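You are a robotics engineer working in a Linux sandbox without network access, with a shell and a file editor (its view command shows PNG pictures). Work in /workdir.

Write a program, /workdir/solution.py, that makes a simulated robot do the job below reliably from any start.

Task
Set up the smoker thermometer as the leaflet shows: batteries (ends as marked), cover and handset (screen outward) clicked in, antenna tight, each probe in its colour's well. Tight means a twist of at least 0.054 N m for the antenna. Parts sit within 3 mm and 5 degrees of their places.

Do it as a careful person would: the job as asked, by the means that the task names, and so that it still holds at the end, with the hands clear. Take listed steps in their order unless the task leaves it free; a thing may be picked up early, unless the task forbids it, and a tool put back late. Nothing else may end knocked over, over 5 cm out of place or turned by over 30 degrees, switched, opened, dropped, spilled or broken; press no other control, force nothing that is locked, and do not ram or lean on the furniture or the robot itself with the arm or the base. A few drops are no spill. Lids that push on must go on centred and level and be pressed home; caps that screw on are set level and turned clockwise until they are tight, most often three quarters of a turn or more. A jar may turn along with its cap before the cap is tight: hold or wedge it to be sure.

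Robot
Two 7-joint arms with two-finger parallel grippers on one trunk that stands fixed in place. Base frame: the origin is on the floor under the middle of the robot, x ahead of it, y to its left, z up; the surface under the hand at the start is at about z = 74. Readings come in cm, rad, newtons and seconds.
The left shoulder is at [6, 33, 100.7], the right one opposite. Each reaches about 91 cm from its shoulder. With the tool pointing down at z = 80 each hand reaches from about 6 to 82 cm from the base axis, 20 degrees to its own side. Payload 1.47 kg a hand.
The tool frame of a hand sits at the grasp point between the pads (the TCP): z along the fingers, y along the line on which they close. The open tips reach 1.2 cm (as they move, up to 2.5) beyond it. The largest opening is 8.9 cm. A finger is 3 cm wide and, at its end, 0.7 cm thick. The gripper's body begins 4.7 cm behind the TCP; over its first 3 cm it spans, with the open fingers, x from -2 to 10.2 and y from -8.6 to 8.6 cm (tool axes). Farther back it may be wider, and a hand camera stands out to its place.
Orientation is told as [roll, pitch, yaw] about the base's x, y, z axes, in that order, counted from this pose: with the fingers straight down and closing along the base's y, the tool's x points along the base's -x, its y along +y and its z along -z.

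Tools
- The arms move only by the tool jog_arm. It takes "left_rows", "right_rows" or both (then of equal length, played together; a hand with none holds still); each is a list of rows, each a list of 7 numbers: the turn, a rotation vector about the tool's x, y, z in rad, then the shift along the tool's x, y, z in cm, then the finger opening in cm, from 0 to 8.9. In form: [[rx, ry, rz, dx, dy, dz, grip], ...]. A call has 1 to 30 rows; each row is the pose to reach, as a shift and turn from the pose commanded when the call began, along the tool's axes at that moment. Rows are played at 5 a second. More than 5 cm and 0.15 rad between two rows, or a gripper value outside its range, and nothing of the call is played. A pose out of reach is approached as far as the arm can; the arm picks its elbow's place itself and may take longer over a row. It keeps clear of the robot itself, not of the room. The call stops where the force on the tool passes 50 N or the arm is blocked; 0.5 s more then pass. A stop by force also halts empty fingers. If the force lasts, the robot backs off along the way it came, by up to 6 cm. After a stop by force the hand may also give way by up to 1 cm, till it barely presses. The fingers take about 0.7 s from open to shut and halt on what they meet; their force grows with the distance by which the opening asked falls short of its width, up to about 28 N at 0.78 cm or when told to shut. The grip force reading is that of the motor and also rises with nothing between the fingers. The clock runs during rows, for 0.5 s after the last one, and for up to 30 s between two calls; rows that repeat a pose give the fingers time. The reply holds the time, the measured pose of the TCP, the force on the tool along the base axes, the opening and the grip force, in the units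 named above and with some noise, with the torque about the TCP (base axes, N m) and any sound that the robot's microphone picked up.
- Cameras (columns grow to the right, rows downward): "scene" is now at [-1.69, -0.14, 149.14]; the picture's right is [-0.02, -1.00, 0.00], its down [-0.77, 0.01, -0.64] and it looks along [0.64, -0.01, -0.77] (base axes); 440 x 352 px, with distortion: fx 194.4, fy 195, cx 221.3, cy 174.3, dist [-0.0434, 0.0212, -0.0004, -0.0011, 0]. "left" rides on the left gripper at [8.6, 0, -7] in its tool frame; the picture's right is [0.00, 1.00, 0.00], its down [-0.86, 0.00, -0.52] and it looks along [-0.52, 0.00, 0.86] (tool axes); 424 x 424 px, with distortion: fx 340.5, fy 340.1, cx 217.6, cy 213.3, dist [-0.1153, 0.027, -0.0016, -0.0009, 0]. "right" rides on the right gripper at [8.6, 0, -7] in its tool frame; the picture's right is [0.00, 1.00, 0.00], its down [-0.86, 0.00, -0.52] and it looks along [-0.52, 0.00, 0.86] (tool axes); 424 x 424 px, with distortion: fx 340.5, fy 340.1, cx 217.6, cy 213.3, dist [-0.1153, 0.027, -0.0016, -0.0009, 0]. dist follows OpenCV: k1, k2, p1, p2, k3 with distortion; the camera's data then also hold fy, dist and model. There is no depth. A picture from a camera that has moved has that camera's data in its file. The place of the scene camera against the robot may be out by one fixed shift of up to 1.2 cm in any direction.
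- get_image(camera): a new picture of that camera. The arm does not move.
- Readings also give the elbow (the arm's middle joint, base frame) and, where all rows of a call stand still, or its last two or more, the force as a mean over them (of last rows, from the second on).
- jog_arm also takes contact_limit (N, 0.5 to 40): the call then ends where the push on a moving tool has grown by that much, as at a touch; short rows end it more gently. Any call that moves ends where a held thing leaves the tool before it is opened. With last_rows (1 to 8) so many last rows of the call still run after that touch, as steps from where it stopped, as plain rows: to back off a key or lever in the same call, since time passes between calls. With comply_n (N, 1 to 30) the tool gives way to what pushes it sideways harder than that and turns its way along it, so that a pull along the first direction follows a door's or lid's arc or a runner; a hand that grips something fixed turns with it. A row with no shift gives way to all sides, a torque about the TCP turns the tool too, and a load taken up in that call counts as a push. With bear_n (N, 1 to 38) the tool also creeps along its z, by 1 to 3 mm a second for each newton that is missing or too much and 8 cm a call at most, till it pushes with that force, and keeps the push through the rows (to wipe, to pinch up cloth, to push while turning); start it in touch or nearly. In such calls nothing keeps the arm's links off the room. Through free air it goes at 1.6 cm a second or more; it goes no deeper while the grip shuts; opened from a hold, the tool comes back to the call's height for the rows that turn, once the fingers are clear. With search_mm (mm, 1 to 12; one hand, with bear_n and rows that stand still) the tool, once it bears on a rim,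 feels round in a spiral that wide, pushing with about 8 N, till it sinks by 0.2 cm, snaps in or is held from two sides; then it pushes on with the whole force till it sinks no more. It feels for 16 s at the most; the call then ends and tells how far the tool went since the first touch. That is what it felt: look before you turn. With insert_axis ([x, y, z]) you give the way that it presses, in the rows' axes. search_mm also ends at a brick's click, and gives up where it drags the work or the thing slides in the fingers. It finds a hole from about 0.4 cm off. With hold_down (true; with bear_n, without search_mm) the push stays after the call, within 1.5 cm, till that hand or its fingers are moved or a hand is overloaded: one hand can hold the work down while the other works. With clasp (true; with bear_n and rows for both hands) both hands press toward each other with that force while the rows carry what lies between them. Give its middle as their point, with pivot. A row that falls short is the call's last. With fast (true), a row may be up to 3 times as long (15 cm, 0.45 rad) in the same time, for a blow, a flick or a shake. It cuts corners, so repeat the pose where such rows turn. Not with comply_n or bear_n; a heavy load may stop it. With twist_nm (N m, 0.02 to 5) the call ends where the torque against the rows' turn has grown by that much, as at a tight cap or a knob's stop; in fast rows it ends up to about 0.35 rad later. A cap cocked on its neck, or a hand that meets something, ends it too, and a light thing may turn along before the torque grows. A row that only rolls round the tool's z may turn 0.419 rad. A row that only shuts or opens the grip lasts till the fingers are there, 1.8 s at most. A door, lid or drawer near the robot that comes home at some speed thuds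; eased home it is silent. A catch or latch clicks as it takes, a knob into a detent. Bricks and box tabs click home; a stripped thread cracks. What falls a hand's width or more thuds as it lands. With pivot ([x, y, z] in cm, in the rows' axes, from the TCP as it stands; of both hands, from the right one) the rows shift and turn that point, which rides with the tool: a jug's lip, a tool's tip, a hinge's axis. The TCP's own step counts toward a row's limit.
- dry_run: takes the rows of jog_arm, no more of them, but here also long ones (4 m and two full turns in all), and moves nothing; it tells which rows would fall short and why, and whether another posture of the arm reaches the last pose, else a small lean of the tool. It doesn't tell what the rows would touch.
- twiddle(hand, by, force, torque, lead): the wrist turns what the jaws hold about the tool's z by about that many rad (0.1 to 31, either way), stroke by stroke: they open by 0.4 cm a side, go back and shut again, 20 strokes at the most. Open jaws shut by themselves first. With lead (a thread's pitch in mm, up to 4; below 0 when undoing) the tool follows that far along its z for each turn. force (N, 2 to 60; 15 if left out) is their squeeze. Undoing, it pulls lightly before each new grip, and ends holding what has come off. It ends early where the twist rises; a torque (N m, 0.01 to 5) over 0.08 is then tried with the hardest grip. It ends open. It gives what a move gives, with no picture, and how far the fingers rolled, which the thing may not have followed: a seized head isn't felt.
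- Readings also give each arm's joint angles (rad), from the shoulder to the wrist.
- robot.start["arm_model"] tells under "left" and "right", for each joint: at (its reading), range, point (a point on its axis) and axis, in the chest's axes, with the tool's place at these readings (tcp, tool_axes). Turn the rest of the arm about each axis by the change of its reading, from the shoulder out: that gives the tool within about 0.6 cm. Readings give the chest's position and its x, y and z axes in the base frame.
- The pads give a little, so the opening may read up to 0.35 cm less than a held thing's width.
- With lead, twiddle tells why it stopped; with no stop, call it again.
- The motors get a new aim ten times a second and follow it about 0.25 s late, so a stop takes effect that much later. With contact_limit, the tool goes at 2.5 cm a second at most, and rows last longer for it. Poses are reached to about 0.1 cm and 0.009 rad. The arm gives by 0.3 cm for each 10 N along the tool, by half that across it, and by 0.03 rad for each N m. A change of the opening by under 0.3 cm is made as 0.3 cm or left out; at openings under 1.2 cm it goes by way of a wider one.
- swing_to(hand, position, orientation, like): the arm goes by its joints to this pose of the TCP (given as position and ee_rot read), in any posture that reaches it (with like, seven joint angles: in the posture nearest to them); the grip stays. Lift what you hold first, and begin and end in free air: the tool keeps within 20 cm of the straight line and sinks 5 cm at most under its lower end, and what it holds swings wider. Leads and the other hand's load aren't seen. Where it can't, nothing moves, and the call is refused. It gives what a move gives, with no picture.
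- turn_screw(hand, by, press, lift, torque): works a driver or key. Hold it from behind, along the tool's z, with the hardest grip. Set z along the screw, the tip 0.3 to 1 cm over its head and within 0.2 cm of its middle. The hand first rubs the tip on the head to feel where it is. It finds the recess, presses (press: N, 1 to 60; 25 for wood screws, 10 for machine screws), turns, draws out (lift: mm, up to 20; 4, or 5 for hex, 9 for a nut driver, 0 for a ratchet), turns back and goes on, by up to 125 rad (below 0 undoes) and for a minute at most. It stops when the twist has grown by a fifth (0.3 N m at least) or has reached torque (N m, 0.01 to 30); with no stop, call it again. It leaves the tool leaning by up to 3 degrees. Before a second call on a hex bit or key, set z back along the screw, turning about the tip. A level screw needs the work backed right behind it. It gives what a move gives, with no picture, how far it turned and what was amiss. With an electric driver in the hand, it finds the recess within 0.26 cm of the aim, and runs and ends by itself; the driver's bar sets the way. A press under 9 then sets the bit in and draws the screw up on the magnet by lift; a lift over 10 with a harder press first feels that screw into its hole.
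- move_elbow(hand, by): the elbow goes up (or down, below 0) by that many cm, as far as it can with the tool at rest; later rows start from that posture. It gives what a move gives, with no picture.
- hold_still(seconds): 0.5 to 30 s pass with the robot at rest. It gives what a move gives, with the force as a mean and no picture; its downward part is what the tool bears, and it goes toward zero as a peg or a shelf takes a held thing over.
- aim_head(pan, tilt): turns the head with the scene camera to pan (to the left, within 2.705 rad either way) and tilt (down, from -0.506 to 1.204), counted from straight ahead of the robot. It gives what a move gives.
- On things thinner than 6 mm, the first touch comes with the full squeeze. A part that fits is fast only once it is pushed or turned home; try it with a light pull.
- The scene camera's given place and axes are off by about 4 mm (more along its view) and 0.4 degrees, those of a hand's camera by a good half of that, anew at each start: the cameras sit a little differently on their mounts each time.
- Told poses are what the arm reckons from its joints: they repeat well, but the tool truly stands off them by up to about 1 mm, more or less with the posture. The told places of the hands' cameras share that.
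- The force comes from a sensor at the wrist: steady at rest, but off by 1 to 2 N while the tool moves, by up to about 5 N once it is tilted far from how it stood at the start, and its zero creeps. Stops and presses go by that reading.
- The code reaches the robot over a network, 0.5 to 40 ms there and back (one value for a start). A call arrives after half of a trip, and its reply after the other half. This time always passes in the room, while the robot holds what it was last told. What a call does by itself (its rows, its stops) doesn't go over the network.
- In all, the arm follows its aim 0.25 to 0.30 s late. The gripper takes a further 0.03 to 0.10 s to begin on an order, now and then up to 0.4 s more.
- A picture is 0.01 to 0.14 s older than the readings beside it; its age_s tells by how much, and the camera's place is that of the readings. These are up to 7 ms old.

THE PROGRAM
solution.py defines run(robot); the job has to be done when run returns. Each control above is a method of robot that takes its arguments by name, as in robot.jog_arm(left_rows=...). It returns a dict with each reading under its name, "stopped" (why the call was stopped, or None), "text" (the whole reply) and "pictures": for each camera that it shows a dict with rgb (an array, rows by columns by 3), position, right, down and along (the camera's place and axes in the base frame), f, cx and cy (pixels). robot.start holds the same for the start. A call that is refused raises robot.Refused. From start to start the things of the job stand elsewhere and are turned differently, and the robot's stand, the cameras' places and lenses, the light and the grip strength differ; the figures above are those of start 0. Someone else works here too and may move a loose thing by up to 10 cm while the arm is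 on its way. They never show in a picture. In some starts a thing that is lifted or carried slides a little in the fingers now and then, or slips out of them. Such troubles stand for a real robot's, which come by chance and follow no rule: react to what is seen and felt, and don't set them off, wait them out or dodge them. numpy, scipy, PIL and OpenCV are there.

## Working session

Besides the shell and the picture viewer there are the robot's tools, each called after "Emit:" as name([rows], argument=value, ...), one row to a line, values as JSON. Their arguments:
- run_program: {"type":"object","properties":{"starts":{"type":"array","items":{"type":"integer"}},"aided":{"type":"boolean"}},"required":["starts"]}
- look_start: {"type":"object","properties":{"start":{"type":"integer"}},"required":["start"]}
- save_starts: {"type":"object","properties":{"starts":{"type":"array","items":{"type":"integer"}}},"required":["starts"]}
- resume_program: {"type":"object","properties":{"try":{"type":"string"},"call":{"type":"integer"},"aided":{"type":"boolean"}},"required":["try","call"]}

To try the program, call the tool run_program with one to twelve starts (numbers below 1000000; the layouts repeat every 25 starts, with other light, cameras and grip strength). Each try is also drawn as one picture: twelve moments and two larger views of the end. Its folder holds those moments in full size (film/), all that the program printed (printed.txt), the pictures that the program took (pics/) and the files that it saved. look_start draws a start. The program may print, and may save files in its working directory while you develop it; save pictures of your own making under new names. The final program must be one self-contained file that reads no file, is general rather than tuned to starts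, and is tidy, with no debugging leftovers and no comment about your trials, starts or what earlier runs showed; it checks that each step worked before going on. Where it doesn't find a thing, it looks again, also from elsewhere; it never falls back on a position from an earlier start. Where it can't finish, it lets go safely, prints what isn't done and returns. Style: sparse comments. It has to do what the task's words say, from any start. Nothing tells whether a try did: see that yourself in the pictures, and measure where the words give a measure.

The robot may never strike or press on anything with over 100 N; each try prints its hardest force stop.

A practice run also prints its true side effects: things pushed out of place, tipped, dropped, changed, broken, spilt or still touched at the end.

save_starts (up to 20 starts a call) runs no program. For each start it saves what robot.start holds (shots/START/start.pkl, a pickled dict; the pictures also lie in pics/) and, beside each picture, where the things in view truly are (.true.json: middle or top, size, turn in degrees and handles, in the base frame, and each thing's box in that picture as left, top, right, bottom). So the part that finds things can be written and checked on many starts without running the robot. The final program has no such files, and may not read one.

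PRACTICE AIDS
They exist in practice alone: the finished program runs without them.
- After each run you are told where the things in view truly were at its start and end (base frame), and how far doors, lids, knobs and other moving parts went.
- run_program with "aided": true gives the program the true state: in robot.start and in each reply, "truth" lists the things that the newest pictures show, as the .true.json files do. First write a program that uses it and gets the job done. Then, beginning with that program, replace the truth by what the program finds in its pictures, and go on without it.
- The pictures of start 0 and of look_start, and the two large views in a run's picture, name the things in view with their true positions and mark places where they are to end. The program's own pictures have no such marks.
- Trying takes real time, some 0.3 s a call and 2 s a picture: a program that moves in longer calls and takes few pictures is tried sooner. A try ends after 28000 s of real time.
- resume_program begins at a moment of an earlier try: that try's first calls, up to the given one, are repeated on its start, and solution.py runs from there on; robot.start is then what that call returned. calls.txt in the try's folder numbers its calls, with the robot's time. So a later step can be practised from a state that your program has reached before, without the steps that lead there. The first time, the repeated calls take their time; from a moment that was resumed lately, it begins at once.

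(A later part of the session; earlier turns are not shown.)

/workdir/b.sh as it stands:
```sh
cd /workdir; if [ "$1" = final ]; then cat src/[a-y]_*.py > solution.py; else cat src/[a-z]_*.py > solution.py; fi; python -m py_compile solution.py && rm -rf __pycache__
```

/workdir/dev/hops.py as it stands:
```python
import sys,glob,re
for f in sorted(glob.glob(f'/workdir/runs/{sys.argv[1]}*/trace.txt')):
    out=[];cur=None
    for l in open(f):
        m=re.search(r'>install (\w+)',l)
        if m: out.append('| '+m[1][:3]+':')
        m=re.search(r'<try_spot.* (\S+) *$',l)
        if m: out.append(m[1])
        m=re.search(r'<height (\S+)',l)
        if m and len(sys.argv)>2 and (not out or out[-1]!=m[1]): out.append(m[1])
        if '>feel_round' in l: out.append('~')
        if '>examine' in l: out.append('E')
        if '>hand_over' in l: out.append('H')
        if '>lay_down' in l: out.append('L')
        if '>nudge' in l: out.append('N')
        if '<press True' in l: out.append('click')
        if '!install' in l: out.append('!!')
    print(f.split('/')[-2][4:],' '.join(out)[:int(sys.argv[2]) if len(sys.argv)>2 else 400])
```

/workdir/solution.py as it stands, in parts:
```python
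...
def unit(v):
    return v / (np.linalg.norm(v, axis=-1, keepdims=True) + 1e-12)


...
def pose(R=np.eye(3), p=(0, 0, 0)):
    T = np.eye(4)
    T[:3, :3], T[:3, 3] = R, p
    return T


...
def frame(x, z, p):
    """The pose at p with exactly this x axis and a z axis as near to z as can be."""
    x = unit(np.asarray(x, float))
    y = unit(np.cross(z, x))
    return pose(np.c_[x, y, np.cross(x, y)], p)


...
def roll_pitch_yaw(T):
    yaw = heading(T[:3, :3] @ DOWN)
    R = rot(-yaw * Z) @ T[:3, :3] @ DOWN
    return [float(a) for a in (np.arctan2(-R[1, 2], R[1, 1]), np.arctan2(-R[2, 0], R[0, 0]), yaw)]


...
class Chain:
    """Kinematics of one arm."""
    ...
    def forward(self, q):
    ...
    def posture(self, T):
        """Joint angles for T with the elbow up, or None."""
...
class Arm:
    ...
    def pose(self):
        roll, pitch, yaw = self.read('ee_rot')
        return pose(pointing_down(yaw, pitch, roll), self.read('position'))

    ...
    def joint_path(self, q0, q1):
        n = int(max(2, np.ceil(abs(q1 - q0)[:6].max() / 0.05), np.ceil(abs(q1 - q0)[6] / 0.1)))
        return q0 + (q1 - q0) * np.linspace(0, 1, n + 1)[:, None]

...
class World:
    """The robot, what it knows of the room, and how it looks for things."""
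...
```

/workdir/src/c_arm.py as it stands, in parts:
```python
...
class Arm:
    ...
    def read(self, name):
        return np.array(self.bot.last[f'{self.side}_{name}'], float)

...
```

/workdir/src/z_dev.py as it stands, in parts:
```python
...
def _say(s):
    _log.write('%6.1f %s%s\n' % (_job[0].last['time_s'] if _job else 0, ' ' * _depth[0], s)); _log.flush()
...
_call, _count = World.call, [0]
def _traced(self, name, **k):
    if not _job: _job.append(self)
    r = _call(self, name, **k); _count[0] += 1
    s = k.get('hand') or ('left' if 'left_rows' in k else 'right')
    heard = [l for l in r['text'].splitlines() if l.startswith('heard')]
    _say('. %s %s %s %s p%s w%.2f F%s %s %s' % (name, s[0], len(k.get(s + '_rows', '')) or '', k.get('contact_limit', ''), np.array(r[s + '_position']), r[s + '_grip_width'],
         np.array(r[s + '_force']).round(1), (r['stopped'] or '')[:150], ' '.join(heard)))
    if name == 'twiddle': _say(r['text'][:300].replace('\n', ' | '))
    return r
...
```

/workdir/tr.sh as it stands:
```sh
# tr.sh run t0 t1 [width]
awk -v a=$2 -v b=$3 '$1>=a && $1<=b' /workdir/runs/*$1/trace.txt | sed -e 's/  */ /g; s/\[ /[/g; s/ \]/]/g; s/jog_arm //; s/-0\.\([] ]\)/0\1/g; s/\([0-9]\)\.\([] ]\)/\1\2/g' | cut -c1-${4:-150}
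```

Emit:
run_program(starts=[0,3,5,7,8,10], aided=true)

```text
start 0: the program ran to its end; ended at 543 s after 282 calls; force stops 0; side effects: none; picture: runs/030_start0/film.png
truly, at the start (base frame, cm): red probe middle [63.7, -21.0, 81.6], turned -90.0 degrees; yellow probe middle [63.7, -29.0, 81.6], turned -90.0 degrees; green probe middle [63.7, -17.0, 81.6], turned -90.0 degrees; blue probe middle [63.7, -25.0, 81.6], turned -90.0 degrees; battery middle [40.5, 23.8, 74.7], turned -90.0 degrees; battery middle [46.3, 14.4, 75.6], turned -172.0 degrees; battery middle [68.5, 24.1, 75.9], turned 41.0 degrees; battery cover middle [56.9, 28.0, 76.3], turned 148.0 degrees; antenna middle [67.7, 17.0, 79.1], turned -90.0 degrees; handset middle [55.6, -34.1, 75.7], turned 15.0 degrees; thermometer dock middle [59.2, -0.5, 80.4], turned -90.0 degrees; cream prep board middle [59.2, -0.5, 79.2], turned -90.0 degrees
truly, at the end (base frame, cm): red probe middle [63.7, -21.0, 81.6], turned -102.0 degrees; yellow probe middle [63.7, -29.0, 81.6], turned -90.0 degrees; green probe middle [63.7, -17.0, 81.6], turned -90.0 degrees; blue probe middle [63.7, -25.0, 81.6], turned -90.0 degrees; battery cover middle [58.4, 3.6, 78.4], turned -88.0 degrees; antenna middle [62.1, 9.1, 81.9], turned -88.0 degrees; handset middle [55.6, -34.2, 75.6], turned 15.0 degrees
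the red probe slipped; trying again
Stopped: the red probe is nowhere to be seen. Not done: red probe, yellow probe, green probe, blue probe, handset.
t 543 cpu 46 pics 63 calls 219

start 3: the program ran to its end; ended at 614 s after 342 calls; force stops 0; side effects: none; picture: runs/030_start3/film.png
truly, at the start (base frame, cm): red probe middle [68.7, -16.0, 81.6], turned -90.0 degrees; yellow probe middle [68.7, -24.0, 81.6], turned -90.0 degrees; green probe middle [68.7, -12.0, 81.6], turned -90.0 degrees; blue probe middle [68.7, -20.0, 81.6], turned -90.0 degrees; battery middle [59.0, 28.4, 75.9], turned -143.0 degrees; battery middle [52.8, 29.6, 75.9], turned 28.0 degrees; battery middle [74.9, 13.0, 75.9], turned -158.0 degrees; battery cover middle [71.2, 30.1, 76.3], turned -166.0 degrees; antenna middle [72.7, 22.0, 79.1], turned -90.0 degrees; handset middle [54.2, -25.0, 76.1], turned -116.0 degrees; thermometer dock middle [64.2, 4.5, 80.4], turned -90.0 degrees; cream prep board middle [64.2, 4.5, 79.2], turned -90.0 degrees
truly, at the end (base frame, cm): red probe middle [68.5, 3.2, 82.9], turned -79.0 degrees; yellow probe middle [68.5, 0.2, 82.9], turned -20.0 degrees; green probe middle [68.5, -2.7, 82.9], turned -80.0 degrees; blue probe middle [68.5, -5.6, 82.9], turned -89.0 degrees; battery cover middle [64.1, 9.0, 78.4], turned -89.0 degrees; antenna middle [68.1, 14.3, 81.9], turned -90.0 degrees; handset middle [61.2, -1.3, 81.9], turned -90.0 degrees
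t 614 cpu 42 pics 57 calls 285

start 5: the program ran to its end; ended at 730 s after 404 calls; force stops 0; side effects: none; picture: runs/030_start5/film.png
truly, at the start (base frame, cm): battery middle [62.2, 11.2, 76.3], turned 92.0 degrees; battery middle [52.7, 15.5, 75.9], turned 93.0 degrees; battery middle [74.3, 6.6, 75.9], turned 35.0 degrees; battery cover middle [75.0, 25.3, 75.7], turned -173.0 degrees; antenna middle [72.7, 12.0, 79.1], turned -90.0 degrees; handset middle [63.1, -27.1, 76.1], turned 6.0 degrees
truly, at the end (base frame, cm): red probe middle [68.4, -6.7, 82.9], turned -89.0 degrees; battery cover middle [64.0, -0.9, 78.4], turned -89.0 degrees; antenna middle [68.0, 4.5, 81.9], turned -89.0 degrees; handset middle [61.2, -11.2, 81.9], turned -89.0 degrees
found no free way for the arm; trying again
t 730 cpu 80 pics 64 calls 328

start 7: the program ran to its end; ended at 161 s after 111 calls; force stops 0; side effects: dock cell0 is still touched; picture: runs/030_start7/film.png
truly, at the start (base frame, cm): red probe middle [68.7, -21.0, 81.6], turned -90.0 degrees; yellow probe middle [68.7, -29.0, 81.6], turned -90.0 degrees; green probe middle [68.7, -17.0, 81.6], turned -90.0 degrees; blue probe middle [68.7, -25.0, 81.6], turned -90.0 degrees; battery middle [52.4, 23.5, 75.9], turned -17.0 degrees; battery middle [62.1, 17.0, 76.3], turned 90.0 degrees; battery middle [65.2, 18.2, 75.9], turned 102.0 degrees; battery cover middle [65.0, 29.2, 75.8], turned -6.0 degrees; antenna middle [72.7, 17.0, 79.1], turned -90.0 degrees; handset middle [55.9, -27.7, 76.1], turned -107.0 degrees
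truly, at the end (base frame, cm): red probe middle [68.7, -21.0, 81.6], turned -90.0 degrees; yellow probe middle [68.7, -29.0, 81.6], turned -90.0 degrees; green probe middle [68.7, -17.0, 81.6], turned -90.0 degrees; blue probe middle [68.7, -25.0, 81.6], turned -90.0 degrees; battery middle [57.1, 20.4, 126.9], turned -17.0 degrees; battery middle [62.1, 17.0, 76.3], turned 90.0 degrees; battery middle [65.2, 18.2, 75.9], turned 102.0 degrees; battery cover middle [65.0, 29.2, 75.8], turned -6.0 degrees; antenna middle [72.7, 17.0, 79.1], turned -90.0 degrees; handset middle [55.9, -27.7, 76.1], turned -107.0 degrees
the fingers missed the battery; trying again
found no free way for the arm; trying again
found no free way for the arm; trying again
found no free way for the arm; trying again
found no free way for the arm; trying again
found no free way for the arm; trying again
found no free way for the arm; trying again
found no free way for the arm; trying again
Stopped: found no free way for the arm. Not done: battery, battery, battery, cover, antenna, red probe, yellow probe, green probe, blue probe, handset.
found no free way for the arm
t 161 cpu 50 pics 27 calls 54

start 8: the program ran to its end; ended at 677 s after 347 calls; force stops 0; side effects: none; picture: runs/030_start8/film.png
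truly, at the start (base frame, cm): red probe middle [63.7, -26.0, 81.6], turned -90.0 degrees; yellow probe middle [63.7, -34.0, 81.6], turned -90.0 degrees; green probe middle [63.7, -22.0, 81.6], turned -90.0 degrees; blue probe middle [63.7, -30.0, 81.6], turned -90.0 degrees; battery middle [70.6, 21.5, 75.9], turned 154.0 degrees; battery middle [57.1, 12.0, 76.3], turned 90.0 degrees; battery middle [62.1, 12.0, 76.3], turned -90.0 degrees; battery cover middle [58.2, 22.4, 76.3], turned 83.0 degrees; antenna middle [67.7, 12.0, 79.1], turned -90.0 degrees; handset middle [46.0, -32.2, 75.8], turned 102.0 degrees; thermometer dock middle [59.2, -5.5, 80.4], turned -90.0 degrees; cream prep board middle [59.2, -5.5, 79.2], turned -90.0 degrees
truly, at the end (base frame, cm): red probe middle [63.4, -6.8, 82.9], turned -90.0 degrees; yellow probe middle [63.4, -9.7, 82.9], turned 180.0 degrees; green probe middle [63.4, -12.5, 82.9], turned -89.0 degrees; blue probe middle [63.4, -15.5, 82.9], turned -90.0 degrees; battery cover middle [59.1, -0.9, 78.4], turned -90.0 degrees; antenna middle [63.1, 4.4, 81.9], turned -90.0 degrees; handset middle [56.1, -11.2, 81.9], turned -90.0 degrees
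t 677 cpu 76 pics 57 calls 290

start 10: the program ran to its end; ended at 703 s after 370 calls; force stops 0; side effects: none; picture: runs/030_start10/film.png
truly, at the start (base frame, cm): red probe middle [63.7, -26.0, 81.6], turned -90.0 degrees; yellow probe middle [63.7, -34.0, 81.6], turned -90.0 degrees; green probe middle [63.7, -22.0, 81.6], turned -90.0 degrees; blue probe middle [63.7, -30.0, 81.6], turned -90.0 degrees; battery middle [62.0, 21.5, 75.9], turned 107.0 degrees; battery middle [68.6, 24.1, 75.9], turned 164.0 degrees; battery middle [68.2, 18.8, 75.9], turned -14.0 degrees; battery cover middle [49.0, 21.0, 75.8], turned -94.0 degrees; antenna middle [67.7, 12.0, 79.1], turned -90.0 degrees; handset middle [48.8, -21.5, 76.1], turned 143.0 degrees; thermometer dock middle [59.2, -5.5, 80.4], turned -90.0 degrees
truly, at the end (base frame, cm): red probe middle [63.5, -6.8, 82.9], turned -106.0 degrees; yellow probe middle [63.5, -9.6, 82.9], turned -22.0 degrees; green probe middle [63.5, -12.5, 82.9], turned -91.0 degrees; blue probe middle [63.5, -15.4, 82.9], turned -90.0 degrees; battery cover middle [59.2, -0.9, 78.4], turned -90.0 degrees; antenna middle [63.2, 4.4, 81.9], turned -90.0 degrees; handset middle [56.2, -11.2, 81.9], turned -90.0 degrees
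the handset slipped; trying again
t 703 cpu 85 pics 59 calls 311
```

```bash
cd /workdir && python dev/hops.py 030; sh tr.sh 030_start7 95 125 170 | sed 's/stopped in row.*/STOP/' | head -60; sh tr.sh 030_start0 300 400 170 | awk '/install red/{f=1} f' | sed 's/stopped in row.*the force.*/STOP/' | head -44
```

```text
start0 | bat: 0.57 click | bat: 0.54 click | bat: 0.79 click | cov: ~ 0.13 click | ant: ~ 0.39 | red: !! | red: !!
start10 | bat: 0.66 click | bat: 0.62 click | bat: 0.59 click | cov: 0.16 click | ant: 0.47 | red: 0.07 | yel: 0.01 | gre: 0.05 | blu: -0.03 | han: E !! | han: E H ~ 0.16 click
start3 | bat: 0.51 click | bat: 0.49 click | bat: 0.61 click | cov: 0.17 click | ant: 0.40 | red: 0.01 | yel: 0.00 | gre: -0.05 | blu: -0.06 | han: E H 0.16 click
start5 | bat: 0.55 click | bat: 0.52 click | bat: 0.56 click | cov: 0.17 click | ant: 0.42 | red: -0.02 | yel: -0.01 | gre: -0.04 | blu: 0.01 | han: E H !! L | han: E H 0.21 click
start7 | bat: !! | bat: !! L L L L L L L
start8 | bat: 0.54 click | bat: 0.50 click | bat: 0.56 click | cov: 0.14 click | ant: 0.44 | red: 0.12 | yel: 0.01 | gre: 0.05 | blu: 0.05 | han: E H 0.07 click
 97.2 . l 1 p[54.07 19.55 92.57] w2.96 F[0.5 -0.6 0.4] 
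 101.0 . swing_to l p[52.69 23.46 84.09] w2.96 F[0.2 -0.3 -0.2] 
 101.0 picture 23 left
 101.0 >confirm battery view23
 101.0 <confirm None T([52.36 23.49 75.9] x[0 0 -1] z[0.95 -0.3 0])
 102.1 . l 1 p[52.7 23.46 84.09] w2.96 F[0 -0.4 -0.2] 
 102.1 >close_in left T([52.36 23.49 77.98] x[0.95 -0.3 0] z[0 0 -1])
 103.5 . l 4 p[52.37 23.5 81.54] w2.96 F[0 -0.2 0.1] 
 105.3 . l 6 3.5 p[52.39 23.52 79.09] w2.96 F[-0.2 -0.3 0.2] 
 107.0 . l 6 3 p[52.3 23.5 77.99] w2.96 F[-0.2 -0.2 0] 
 107.0 <close_in True 
 107.0 >take left battery grasp T([52.36 23.49 77.98] x[0.95 -0.3 0] z[0 0 -1])
 108.4 . l 1 p[52.3 23.51 77.99] w0.00 F[-0.2 -0.3 0] 
 109.6 . l 1 p[52.3 23.51 77.99] w2.89 F[-0.1 -0.4 0.2] 
 111.0 . l 4 p[52.24 23.53 82.5] w2.89 F[-0.2 -0.3 -0.1] 
 111.0 !take Trouble('the fingers missed the battery')
 111.0 !pick Trouble('the fingers missed the battery')
 111.0 !bring Trouble('the fingers missed the battery')
 111.0 !install Trouble('the fingers missed the battery')
 111.0 >recover battery the fingers missed the battery
 111.0 >install battery
 111.0 >find battery
 111.0 >inspect battery [51.65 23.72 75.9] [T([52.36 23.49 75.9] x[0 0 -1] z[0.95 -0.3 0])]
 112.9 . swing_to l p[46.95 26.22 92.41] w2.89 F[0.2 -0.9 0.4] 
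 114.3 . l 1 p[46.95 26.23 92.42] w8.89 F[0 -0.7 0.5] 
 114.3 picture 24 left
 116.6 . swing_to l p[58.45 19.64 91.3] w8.89 F[-0.5 -0.1 0.2] 
 116.6 picture 25 left
 116.6 <inspect True T([57.11 20.34 75.85] x[0.04 -0.01 -1] z[0.95 -0.3 0.04])
 116.6 <find None T([57.11 20.34 75.85] x[0.04 -0.01 -1] z[0.95 -0.3 0.04])
 116.6 >bring battery
 116.6 >pick battery
 116.6 <plan_pick Choice(12.7 left T([54.57 21.13 78.15] x[0.65 -0.2 0.73] z[0.7 -0.22 -0.68]) open 2.9) 
 116.6 >hover left T([54.57 21.13 78.15] x[0.65 -0.2 0.73] z[0.7 -0.22 -0.68]) 3.00
```

```bash
cd /workdir && sh tr.sh 030_start7 116 162 210 | head -64;  grep -n "slipped" -B12 runs/030_start0/trace.txt | sed 's/  */ /g' | cut -c1-210 | head -18
```

```text
 116.6 . swing_to l p[58.45 19.64 91.3] w8.89 F[-0.5 -0.1 0.2] 
 116.6 picture 25 left
 116.6 <inspect True T([57.11 20.34 75.85] x[0.04 -0.01 -1] z[0.95 -0.3 0.04])
 116.6 <find None T([57.11 20.34 75.85] x[0.04 -0.01 -1] z[0.95 -0.3 0.04])
 116.6 >bring battery
 116.6 >pick battery
 116.6 <plan_pick Choice(12.7 left T([54.57 21.13 78.15] x[0.65 -0.2 0.73] z[0.7 -0.22 -0.68]) open 2.9) 
 116.6 >hover left T([54.57 21.13 78.15] x[0.65 -0.2 0.73] z[0.7 -0.22 -0.68]) 3.00
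 130.0 . l 1 p[58.44 19.63 91.31] w2.96 F[0 -0.4 -0.2] 
 133.2 . swing_to l p[50.38 22.46 87.2] w2.96 F[0.5 -1 1.1] 
 134.2 . swing_to l p[50.36 22.42 82.18] w2.96 F[0.6 -1.1 1] 
 134.2 picture 26 left
 134.2 >confirm battery view26
 134.2 <confirm None T([57.07 20.33 75.9] x[0 0 -1] z[0.96 -0.29 0])
 135.4 . l 1 p[50.36 22.45 82.21] w2.96 F[0.6 -1.2 1.3] 
 135.4 >close_in left T([54.68 21.27 78.3] x[0.69 -0.15 0.7] z[0.66 -0.26 -0.7])
 136.8 . l 4 p[52.32 22.31 80.76] w2.96 F[0.5 -1.1 1.1] 
 138.5 . l 6 3.5 p[53.94 21.45 79.13] w2.96 F[0.7 -1.1 1.2] 
 140.3 . l 6 3 p[54.73 21.32 78.34] w2.96 F[0.6 -1.2 0.9] 
 140.3 <close_in True 
 140.3 >take left battery grasp T([54.68 21.27 78.3] x[0.69 -0.15 0.7] z[0.66 -0.26 -0.7])
 141.3 . l 1 p[54.71 21.29 78.32] w1.43 F[0.5 -1.1 1.1] 
 143.1 . l 6 14 p[54.65 21.27 81.37] w1.43 F[0.4 -1 0.7] 
 143.1 >insert left
 143.1 >line_up left
 145.1 . swing_to l p[54.69 21.3 92.33] w1.43 F[0.6 -1.1 0.6] 
 145.1 !line_up Trouble('found no free way for the arm')
 145.1 !insert Trouble('found no free way for the arm')
 145.1 !bring Trouble('found no free way for the arm')
 145.1 !install Trouble('found no free way for the arm')
 145.1 >recover battery found no free way for the arm
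 145.1 >lay_down left
 145.1 <plan_rest Choice(2.9 left T([44.3 1.4 77.12] x[0 -0.71 0.71] z[0 -0.71 -0.71]) open 2.6) 
 148.1 . swing_to l p[54.68 21.33 97.35] w1.43 F[0.6 -0.9 0.6] 
 149.8 . swing_to l p[54.7 21.3 108.32] w1.43 F[0.9 -1 0.6] 
 149.8 !lay_down Trouble('found no free way for the arm')
 149.8 !recover Trouble('found no free way for the arm')
 149.8 >recover battery found no free way for the arm
 149.8 >lay_down left
 149.8 <plan_rest Choice(3.0 left T([44.3 1.4 77.12] x[0 -0.71 0.71] z[0 -0.71 -0.71]) open 2.6) 
 151.9 . swing_to l p[54.73 21.32 113.27] w1.43 F[0.5 -1.1 0.8] 
 153.1 . swing_to l p[54.66 21.29 118.33] w1.43 F[0.5 -0.8 0.8] 
 154.9 . swing_to l p[54.64 21.29 129.35] w1.43 F[0.7 -1.2 0.8] 
 154.9 !lay_down Trouble('found no free way for the arm')
 154.9 !recover Trouble('found no free way for the arm')
 154.9 >recover battery found no free way for the arm
 154.9 >lay_down left
 154.9 <plan_rest Choice(3.2 left T([44.3 1.4 77.12] x[0 -0.71 0.71] z[0 -0.71 -0.71]) open 2.6) 
 154.9 !lay_down Trouble('found no free way for the arm')
 154.9 !recover Trouble('found no free way for the arm')
 154.9 >recover battery found no free way for the arm
 154.9 >lay_down left
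 154.9 <plan_rest Choice(3.2 left T([44.3 1.4 77.12] x[0 -0.71 0.71] z[0 -0.71 -0.71]) open 2.6) 
 154.9 !lay_down Trouble('found no free way for the arm')
 154.9 !recover Trouble('found no free way for the arm')
 154.9 >recover battery found no free way for the arm
 154.9 >lay_down left
 154.9 <plan_rest Choice(3.2 left T([44.3 1.4 77.12] x[0 -0.71 0.71] z[0 -0.71 -0.71]) open 2.6) 
 154.9 !lay_down Trouble('found no free way for the arm')
 154.9 !recover Trouble('found no free way for the arm')
 154.9 >recover battery found no free way for the arm
 154.9 >lay_down left
 154.9 <plan_rest Choice(3.2 left T([44.3 1.4 77.12] x[0 -0.71 0.71] z[0 -0.71 -0.71]) open 2.6) 
 154.9 !lay_down Trouble('found no free way for the arm')
405- 445.9 >confirm red probe view38
406- 445.9 <confirm None T([ 63.69 -21.08 75.6 ] x[ 1. -0. 0.] z[-0. 0. 1.])
407- 447.4 . jog_arm r 1 p[ 63.69 -21. 93.47] w2.64 F[0.3 0.3 0.2] 
408- 447.4 >close_in right T([ 63.68 -21.05 87.5 ] x[ 1. -0. 0.] z[ 0. -0. -1.])
409- 448.7 . jog_arm r 4 p[ 63.66 -20.99 90.98] w2.64 F[0.1 0.3 0.1] 
410- 450.5 . jog_arm r 6 3.5 p[ 63.66 -21.08 88.72] w2.64 F[0.2 0.3 0.4] 
411- 452.5 . jog_arm r 7 3 p[ 63.77 -21.05 87.46] w2.64 F[0.2 0.3 0.1] 
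412- 452.5 <close_in True 
413- 452.5 >take right red probe grasp T([ 63.68 -21.05 87.5 ] x[ 1. -0. 0.] z[ 0. -0. -1.])
414- 453.4 . jog_arm r 1 p[ 63.77 -21.05 87.45] w1.48 F[ 0.2 0.5 -0.2] 
415- 456.1 . jog_arm r 21 14 p[ 63.73 -21.04 93.32] w0.00 F[-0.1 0.1 -0.2] stopped in row 12 (right hand): the held thing left the tool; the commanded pose is now the measured one 
416- 457.2 . hold_still r p[ 63.73 -21.04 93.3 ] w0.00 F[ 0.3 0. -0.2] 
417: 457.2 !pick Slipped('the red probe slipped')
418: 457.2 !bring Slipped('the red probe slipped')
419: 457.2 !install Slipped('the red probe slipped')
420: 457.2 >recover red probe the red probe slipped
```

```bash
cd /workdir && python - <<'E'
s=open('/workdir/src/z_dev.py').read()
s=s.replace("    r = _call(self, name, **k); _count[0] += 1\n","""    try: r = _call(self, name, **k); _count[0] += 1
    except self.robot.Refused as e:
        _say('REFUSED %s %s like %s from %s: %s' % (name, np.array(k.get('position', 0)), np.array(k.get('like', 0)), np.array(self.last[k.get('hand', 'left') + '_joint angles']), str(e)[:300])); raise
""")
open('/workdir/src/z_dev.py','w').write(s)
E
sh b.sh; sh tr.sh 030_start5 560 680 210 | grep -B12 -A3 "line_up Trouble" | head -30; grep -c . runs/030_start7/calls.txt; tail -12 runs/030_start7/calls.txt
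```

```text
81
70 136.8 s jog_arm
71 138.5 s jog_arm
72 140.3 s jog_arm
73 141.3 s jog_arm
74 143.1 s jog_arm
75 145.1 s swing_to
76 148.1 s swing_to
77 149.8 s swing_to
78 151.9 s swing_to
79 153.1 s swing_to
80 154.9 s swing_to
81 160.9 s jog_arm
```

Emit:
run_program(starts=[7], aided=true)

```text
start 7: the program ran to its end; ended at 639 s after 346 calls; force stops 0; side effects: none; picture: runs/031_start7/film.png
truly, at the start (base frame, cm): red probe middle [68.7, -21.0, 81.6], turned -90.0 degrees; yellow probe middle [68.7, -29.0, 81.6], turned -90.0 degrees; green probe middle [68.7, -17.0, 81.6], turned -90.0 degrees; blue probe middle [68.7, -25.0, 81.6], turned -90.0 degrees; battery middle [52.4, 23.5, 75.9], turned -17.0 degrees; battery middle [62.1, 17.0, 76.3], turned 90.0 degrees; battery middle [65.2, 18.2, 75.9], turned 102.0 degrees; battery cover middle [65.0, 29.2, 75.8], turned -6.0 degrees; antenna middle [72.7, 17.0, 79.1], turned -90.0 degrees; handset middle [55.9, -27.7, 76.1], turned -107.0 degrees
truly, at the end (base frame, cm): red probe middle [68.4, -1.6, 82.9], turned -56.0 degrees; yellow probe middle [68.5, -4.6, 82.9], turned -9.0 degrees; green probe middle [68.5, -7.4, 82.9], turned -100.0 degrees; blue probe middle [68.6, -10.3, 82.9], turned -70.0 degrees; battery cover middle [64.1, 4.2, 78.4], turned 90.0 degrees; antenna middle [68.1, 9.5, 81.9], turned -89.0 degrees; handset middle [61.2, -6.1, 81.9], turned -89.0 degrees
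t 639 cpu 49 pics 57 calls 289
```

```bash
cd /workdir && cat > dev/x2.py <<'E'

def run(robot):
    np.set_printoptions(suppress=True, precision=2)
    job = World.__new__(World); job.robot, job.last, job.clicks = robot, robot.start, 0
    arm = Arm.__new__(Arm); arm.bot, arm.side, arm.part, arm.grip = job, 'left', None, 0.0
    s = robot.start
    arm.chain = Chain(s['arm_model']['left'], pose(np.array(s['chest axes']).T, s['chest position']))
    arm.aim = arm.pose
    for G in (frame([0, -.71, .71], [0, -.71, -.71], (44.3, 1.4, 81.1)), frame([0, -.71, .71], [0, -.71, -.71], (64.2, 1.4, 83)), frame([0, .71, .71], [0, .71, -.71], (64.2, 1.4, 83))):
        q = arm.chain.posture(G)
        print('from', arm.joints, 'to', q)
        if q is None: continue
        P = np.array([arm.chain.forward(x)[0][:3, 3] for x in arm.joint_path(arm.joints, q)])
        print('lowest', P[:, 2].min())
        try:
            r = robot.swing_to(hand='left', position=G[:3, 3].tolist(), orientation=roll_pitch_yaw(G), like=q.tolist()); job.last = r
            print('ok', r['left_joint angles'])
        except robot.Refused as e: print('refused', e)
E
cat src/[a-y]_*.py dev/x2.py > solution.py; grep -n "line_up Trouble" -B8 runs/030_start5/trace.txt | sed 's/  */ /g' | cut -c1-200;  grep -n "line_up Trouble" -A14 runs/030_start5/trace.txt | sed 's/  */ /g' | cut -c1-200
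```

```text
(no output)
```

Emit:
resume_program(try="030_start7", call=75)

```text
start 7: the program ran to its end; ended at 145 s after 2 calls; force stops 0; side effects: dock cell0 is still touched; picture: runs/032_start7/film.png
truly, at the start (base frame, cm): red probe middle [68.7, -21.0, 81.6], turned -90.0 degrees; yellow probe middle [68.7, -29.0, 81.6], turned -90.0 degrees; green probe middle [68.7, -17.0, 81.6], turned -90.0 degrees; blue probe middle [68.7, -25.0, 81.6], turned -90.0 degrees; battery middle [52.4, 23.5, 75.9], turned -17.0 degrees; battery middle [62.1, 17.0, 76.3], turned 90.0 degrees; battery middle [65.2, 18.2, 75.9], turned 102.0 degrees; battery cover middle [65.0, 29.2, 75.8], turned -6.0 degrees; antenna middle [72.7, 17.0, 79.1], turned -90.0 degrees; handset middle [55.9, -27.7, 76.1], turned -107.0 degrees
truly, at the end (base frame, cm): red probe middle [68.7, -21.0, 81.6], turned -90.0 degrees; yellow probe middle [68.7, -29.0, 81.6], turned -90.0 degrees; green probe middle [68.7, -17.0, 81.6], turned -90.0 degrees; blue probe middle [68.7, -25.0, 81.6], turned -90.0 degrees; battery middle [57.2, 20.3, 90.0], turned -17.0 degrees; battery middle [62.1, 17.0, 76.3], turned 90.0 degrees; battery middle [65.2, 18.2, 75.9], turned 102.0 degrees; battery cover middle [65.0, 29.2, 75.8], turned -6.0 degrees; antenna middle [72.7, 17.0, 79.1], turned -90.0 degrees; handset middle [55.9, -27.7, 76.1], turned -107.0 degrees; thermometer dock middle [64.2, -0.5, 80.4], turned -90.0 degrees; cream prep board middle [64.2, -0.5, 79.2], turned -90.0 degrees
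from [ 0.05  0.   -0.08  2.56 -1.04 -0.34  0.84] to [ 0.5   0.27 -0.    2.32  1.45  0.68 -2.33]
lowest 79.9478945222649
refused it found no way there; nothing moved
from [ 0.05  0.   -0.08  2.56 -1.04 -0.34  0.84] to [ 0.31  0.71 -0.    1.59  1.05  0.89 -1.98]
lowest 81.76517873499131
refused it found no way there; nothing moved
from [ 0.05  0.   -0.08  2.56 -1.04 -0.34  0.84] to None
```

```bash
cd /workdir && cat > dev/x2.py <<'E'

def run(robot):
    np.set_printoptions(suppress=True, precision=2)
    job = World.__new__(World); job.robot, job.last, job.clicks = robot, robot.start, 0
    arm = Arm.__new__(Arm); arm.bot, arm.side, arm.part, arm.grip = job, 'left', None, 0.0
    s = robot.start
    arm.chain = Chain(s['arm_model']['left'], pose(np.array(s['chest axes']).T, s['chest position']))
    arm.aim = arm.pose
    G = frame([0, -.71, .71], [0, -.71, -.71], (64.2, 1.4, 83))
    q0, q = arm.joints, arm.chain.posture(G)
    P = np.array([arm.chain.forward(x)[0][:3, 3] for x in arm.joint_path(q0, q)])
    d = unit(P[-1] - P[0]); print('off line', np.linalg.norm(np.cross(P - P[0], d), axis=1).max()); print(P[::8])
    for u in (0.25, 0.5, 0.75, 1):
        qq = q0 + u * (q - q0); T = arm.chain.forward(qq)[0]
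        try:
            r = robot.swing_to(hand='left', position=T[:3, 3].tolist(), orientation=roll_pitch_yaw(T), like=qq.tolist()); job.last = r
            print('ok', qq, r['left_joint angles'], r['time_s'])
        except robot.Refused as e: print('refused', qq, e)
E
cat src/[a-y]_*.py dev/x2.py > solution.py; grep -n "no free way" -B12 runs/030_start5/trace.txt | sed 's/  */ /g' | cut -c1-200 | head -24
```

```text
577- 594.7 <plan_handover [grasp,T([40.8 -0.8 88.55] x[-0.94 0. -0.34] z[ 0.22 0.78 -0.59])] 
578- 601.0 . swing_to l p[ 29.95 40.92 108.73] w8.83 F[-0.2 0.2 -0.1] 
579- 602.1 . swing_to r p[42. -1.05 98.96] w7.80 F[ 1. -1.9 -0.2] 
580- 603.2 . swing_to r p[ 41.99 -0.99 103.98] w7.80 F[ 1.1 -1.9 0. ] 
581- 605.1 . swing_to r p[ 42.04 -1.01 114.93] w7.80 F[ 1.4 -2. 0. ] 
582- 612.7 . swing_to r p[40.81 -0.84 99.53] w7.80 F[ 0.9 -2.1 -0.1] 
583- 615.1 . swing_to r p[ 40.75 -0.75 103.56] w7.80 F[ 0.8 -0.4 -0.9] 
584- 616.1 . swing_to r p[40.75 -0.82 92.54] w7.80 F[ 0.3 -0.5 -0.8] 
585- 617.3 . swing_to r p[ 40.85 -0.8 103.52] w7.80 F[ 0.2 -0.3 -1.2] 
586- 618.1 . swing_to r p[40.8 -0.79 99.6 ] w7.80 F[ 0.6 -0.3 -1. ] 
587- 619.7 . swing_to r p[ 40.8 -0.77 119.52] w7.80 F[ 0.6 -0.5 -1.2] 
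588- 621.0 . swing_to r p[ 40.78 -0.8 108.53] w7.80 F[ 0.6 -0.4 -1.1] 
589: 621.0 !hand_over Trouble('found no free way for the arm')
590: 621.0 !bring Trouble('found no free way for the arm')
591: 621.0 !install Trouble('found no free way for the arm')
592: 621.0 >recover handset found no free way for the arm
```

Emit:
resume_program(try="030_start7", call=75)

```text
start 7: the program ran to its end; ended at 145 s after 4 calls; force stops 0; side effects: dock cell0 is still touched; picture: runs/033_start7/film.png
truly, at the start (base frame, cm): red probe middle [68.7, -21.0, 81.6], turned -90.0 degrees; yellow probe middle [68.7, -29.0, 81.6], turned -90.0 degrees; green probe middle [68.7, -17.0, 81.6], turned -90.0 degrees; blue probe middle [68.7, -25.0, 81.6], turned -90.0 degrees; battery middle [52.4, 23.5, 75.9], turned -17.0 degrees; battery middle [62.1, 17.0, 76.3], turned 90.0 degrees; battery middle [65.2, 18.2, 75.9], turned 102.0 degrees; battery cover middle [65.0, 29.2, 75.8], turned -6.0 degrees; antenna middle [72.7, 17.0, 79.1], turned -90.0 degrees; handset middle [55.9, -27.7, 76.1], turned -107.0 degrees
truly, at the end (base frame, cm): red probe middle [68.7, -21.0, 81.6], turned -90.0 degrees; yellow probe middle [68.7, -29.0, 81.6], turned -90.0 degrees; green probe middle [68.7, -17.0, 81.6], turned -90.0 degrees; blue probe middle [68.7, -25.0, 81.6], turned -90.0 degrees; battery middle [57.2, 20.3, 90.0], turned -17.0 degrees; battery middle [62.1, 17.0, 76.3], turned 90.0 degrees; battery middle [65.2, 18.2, 75.9], turned 102.0 degrees; battery cover middle [65.0, 29.2, 75.8], turned -6.0 degrees; antenna middle [72.7, 17.0, 79.1], turned -90.0 degrees; handset middle [55.9, -27.7, 76.1], turned -107.0 degrees; thermometer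 dock middle [64.2, -0.5, 80.4], turned -90.0 degrees; cream prep board middle [64.2, -0.5, 79.2], turned -90.0 degrees
off line 12.712068174408255
[[54.7  21.22 92.39]
 [61.86 25.07 91.4 ]
 [65.32 26.14 88.62]
 [66.1  22.92 84.92]
 [65.44 15.19 82.15]
 [64.42  4.31 82.32]]
refused [ 0.11  0.18 -0.06  2.32 -0.52 -0.03  0.14] it found no way there; nothing moved
refused [ 0.18  0.35 -0.04  2.08  0.    0.28 -0.57] it found no way there; nothing moved
refused [ 0.24  0.53 -0.02  1.83  0.53  0.58 -1.27] it found no way there; nothing moved
refused [ 0.31  0.71 -0.    1.59  1.05  0.89 -1.98] it found no way there; nothing moved
```

```bash
cd /workdir && ls && wc -l src/*.py && cat b.sh tr.sh && ls runs | tail -20
```

```text
b.sh
dev
pics
runs
shots
solution.py
src
start0
tools_truth.py
tr.sh
v
   164 src/a_geometry.py
   116 src/b_models.py
   259 src/c_arm.py
   252 src/d_vision.py
   171 src/e_parts.py
   218 src/f_recognition.py
   206 src/g_world.py
   176 src/h_planning.py
   456 src/i_job.py
    78 src/z_dev.py
  2096 total
cd /workdir; if [ "$1" = final ]; then cat src/[a-y]_*.py > solution.py; else cat src/[a-z]_*.py > solution.py; fi; python -m py_compile solution.py && rm -rf __pycache__
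# tr.sh run t0 t1 [width]
awk -v a=$2 -v b=$3 '$1>=a && $1<=b' /workdir/runs/*$1/trace.txt | sed -e 's/  */ /g; s/\[ /[/g; s/ \]/]/g; s/jog_arm //; s/-0\.\([] ]\)/0\1/g; s/\([0-9]\)\.\([] ]\)/\1\2/g' | cut -c1-${4:-150}
027_start3
027_start5
027_start7
027_start8
028_start0
028_start13
028_start2
028_start3
028_start5
028_start7
029_start3
030_start0
030_start10
030_start3
030_start5
030_start7
030_start8
031_start7
032_start7
033_start7
```

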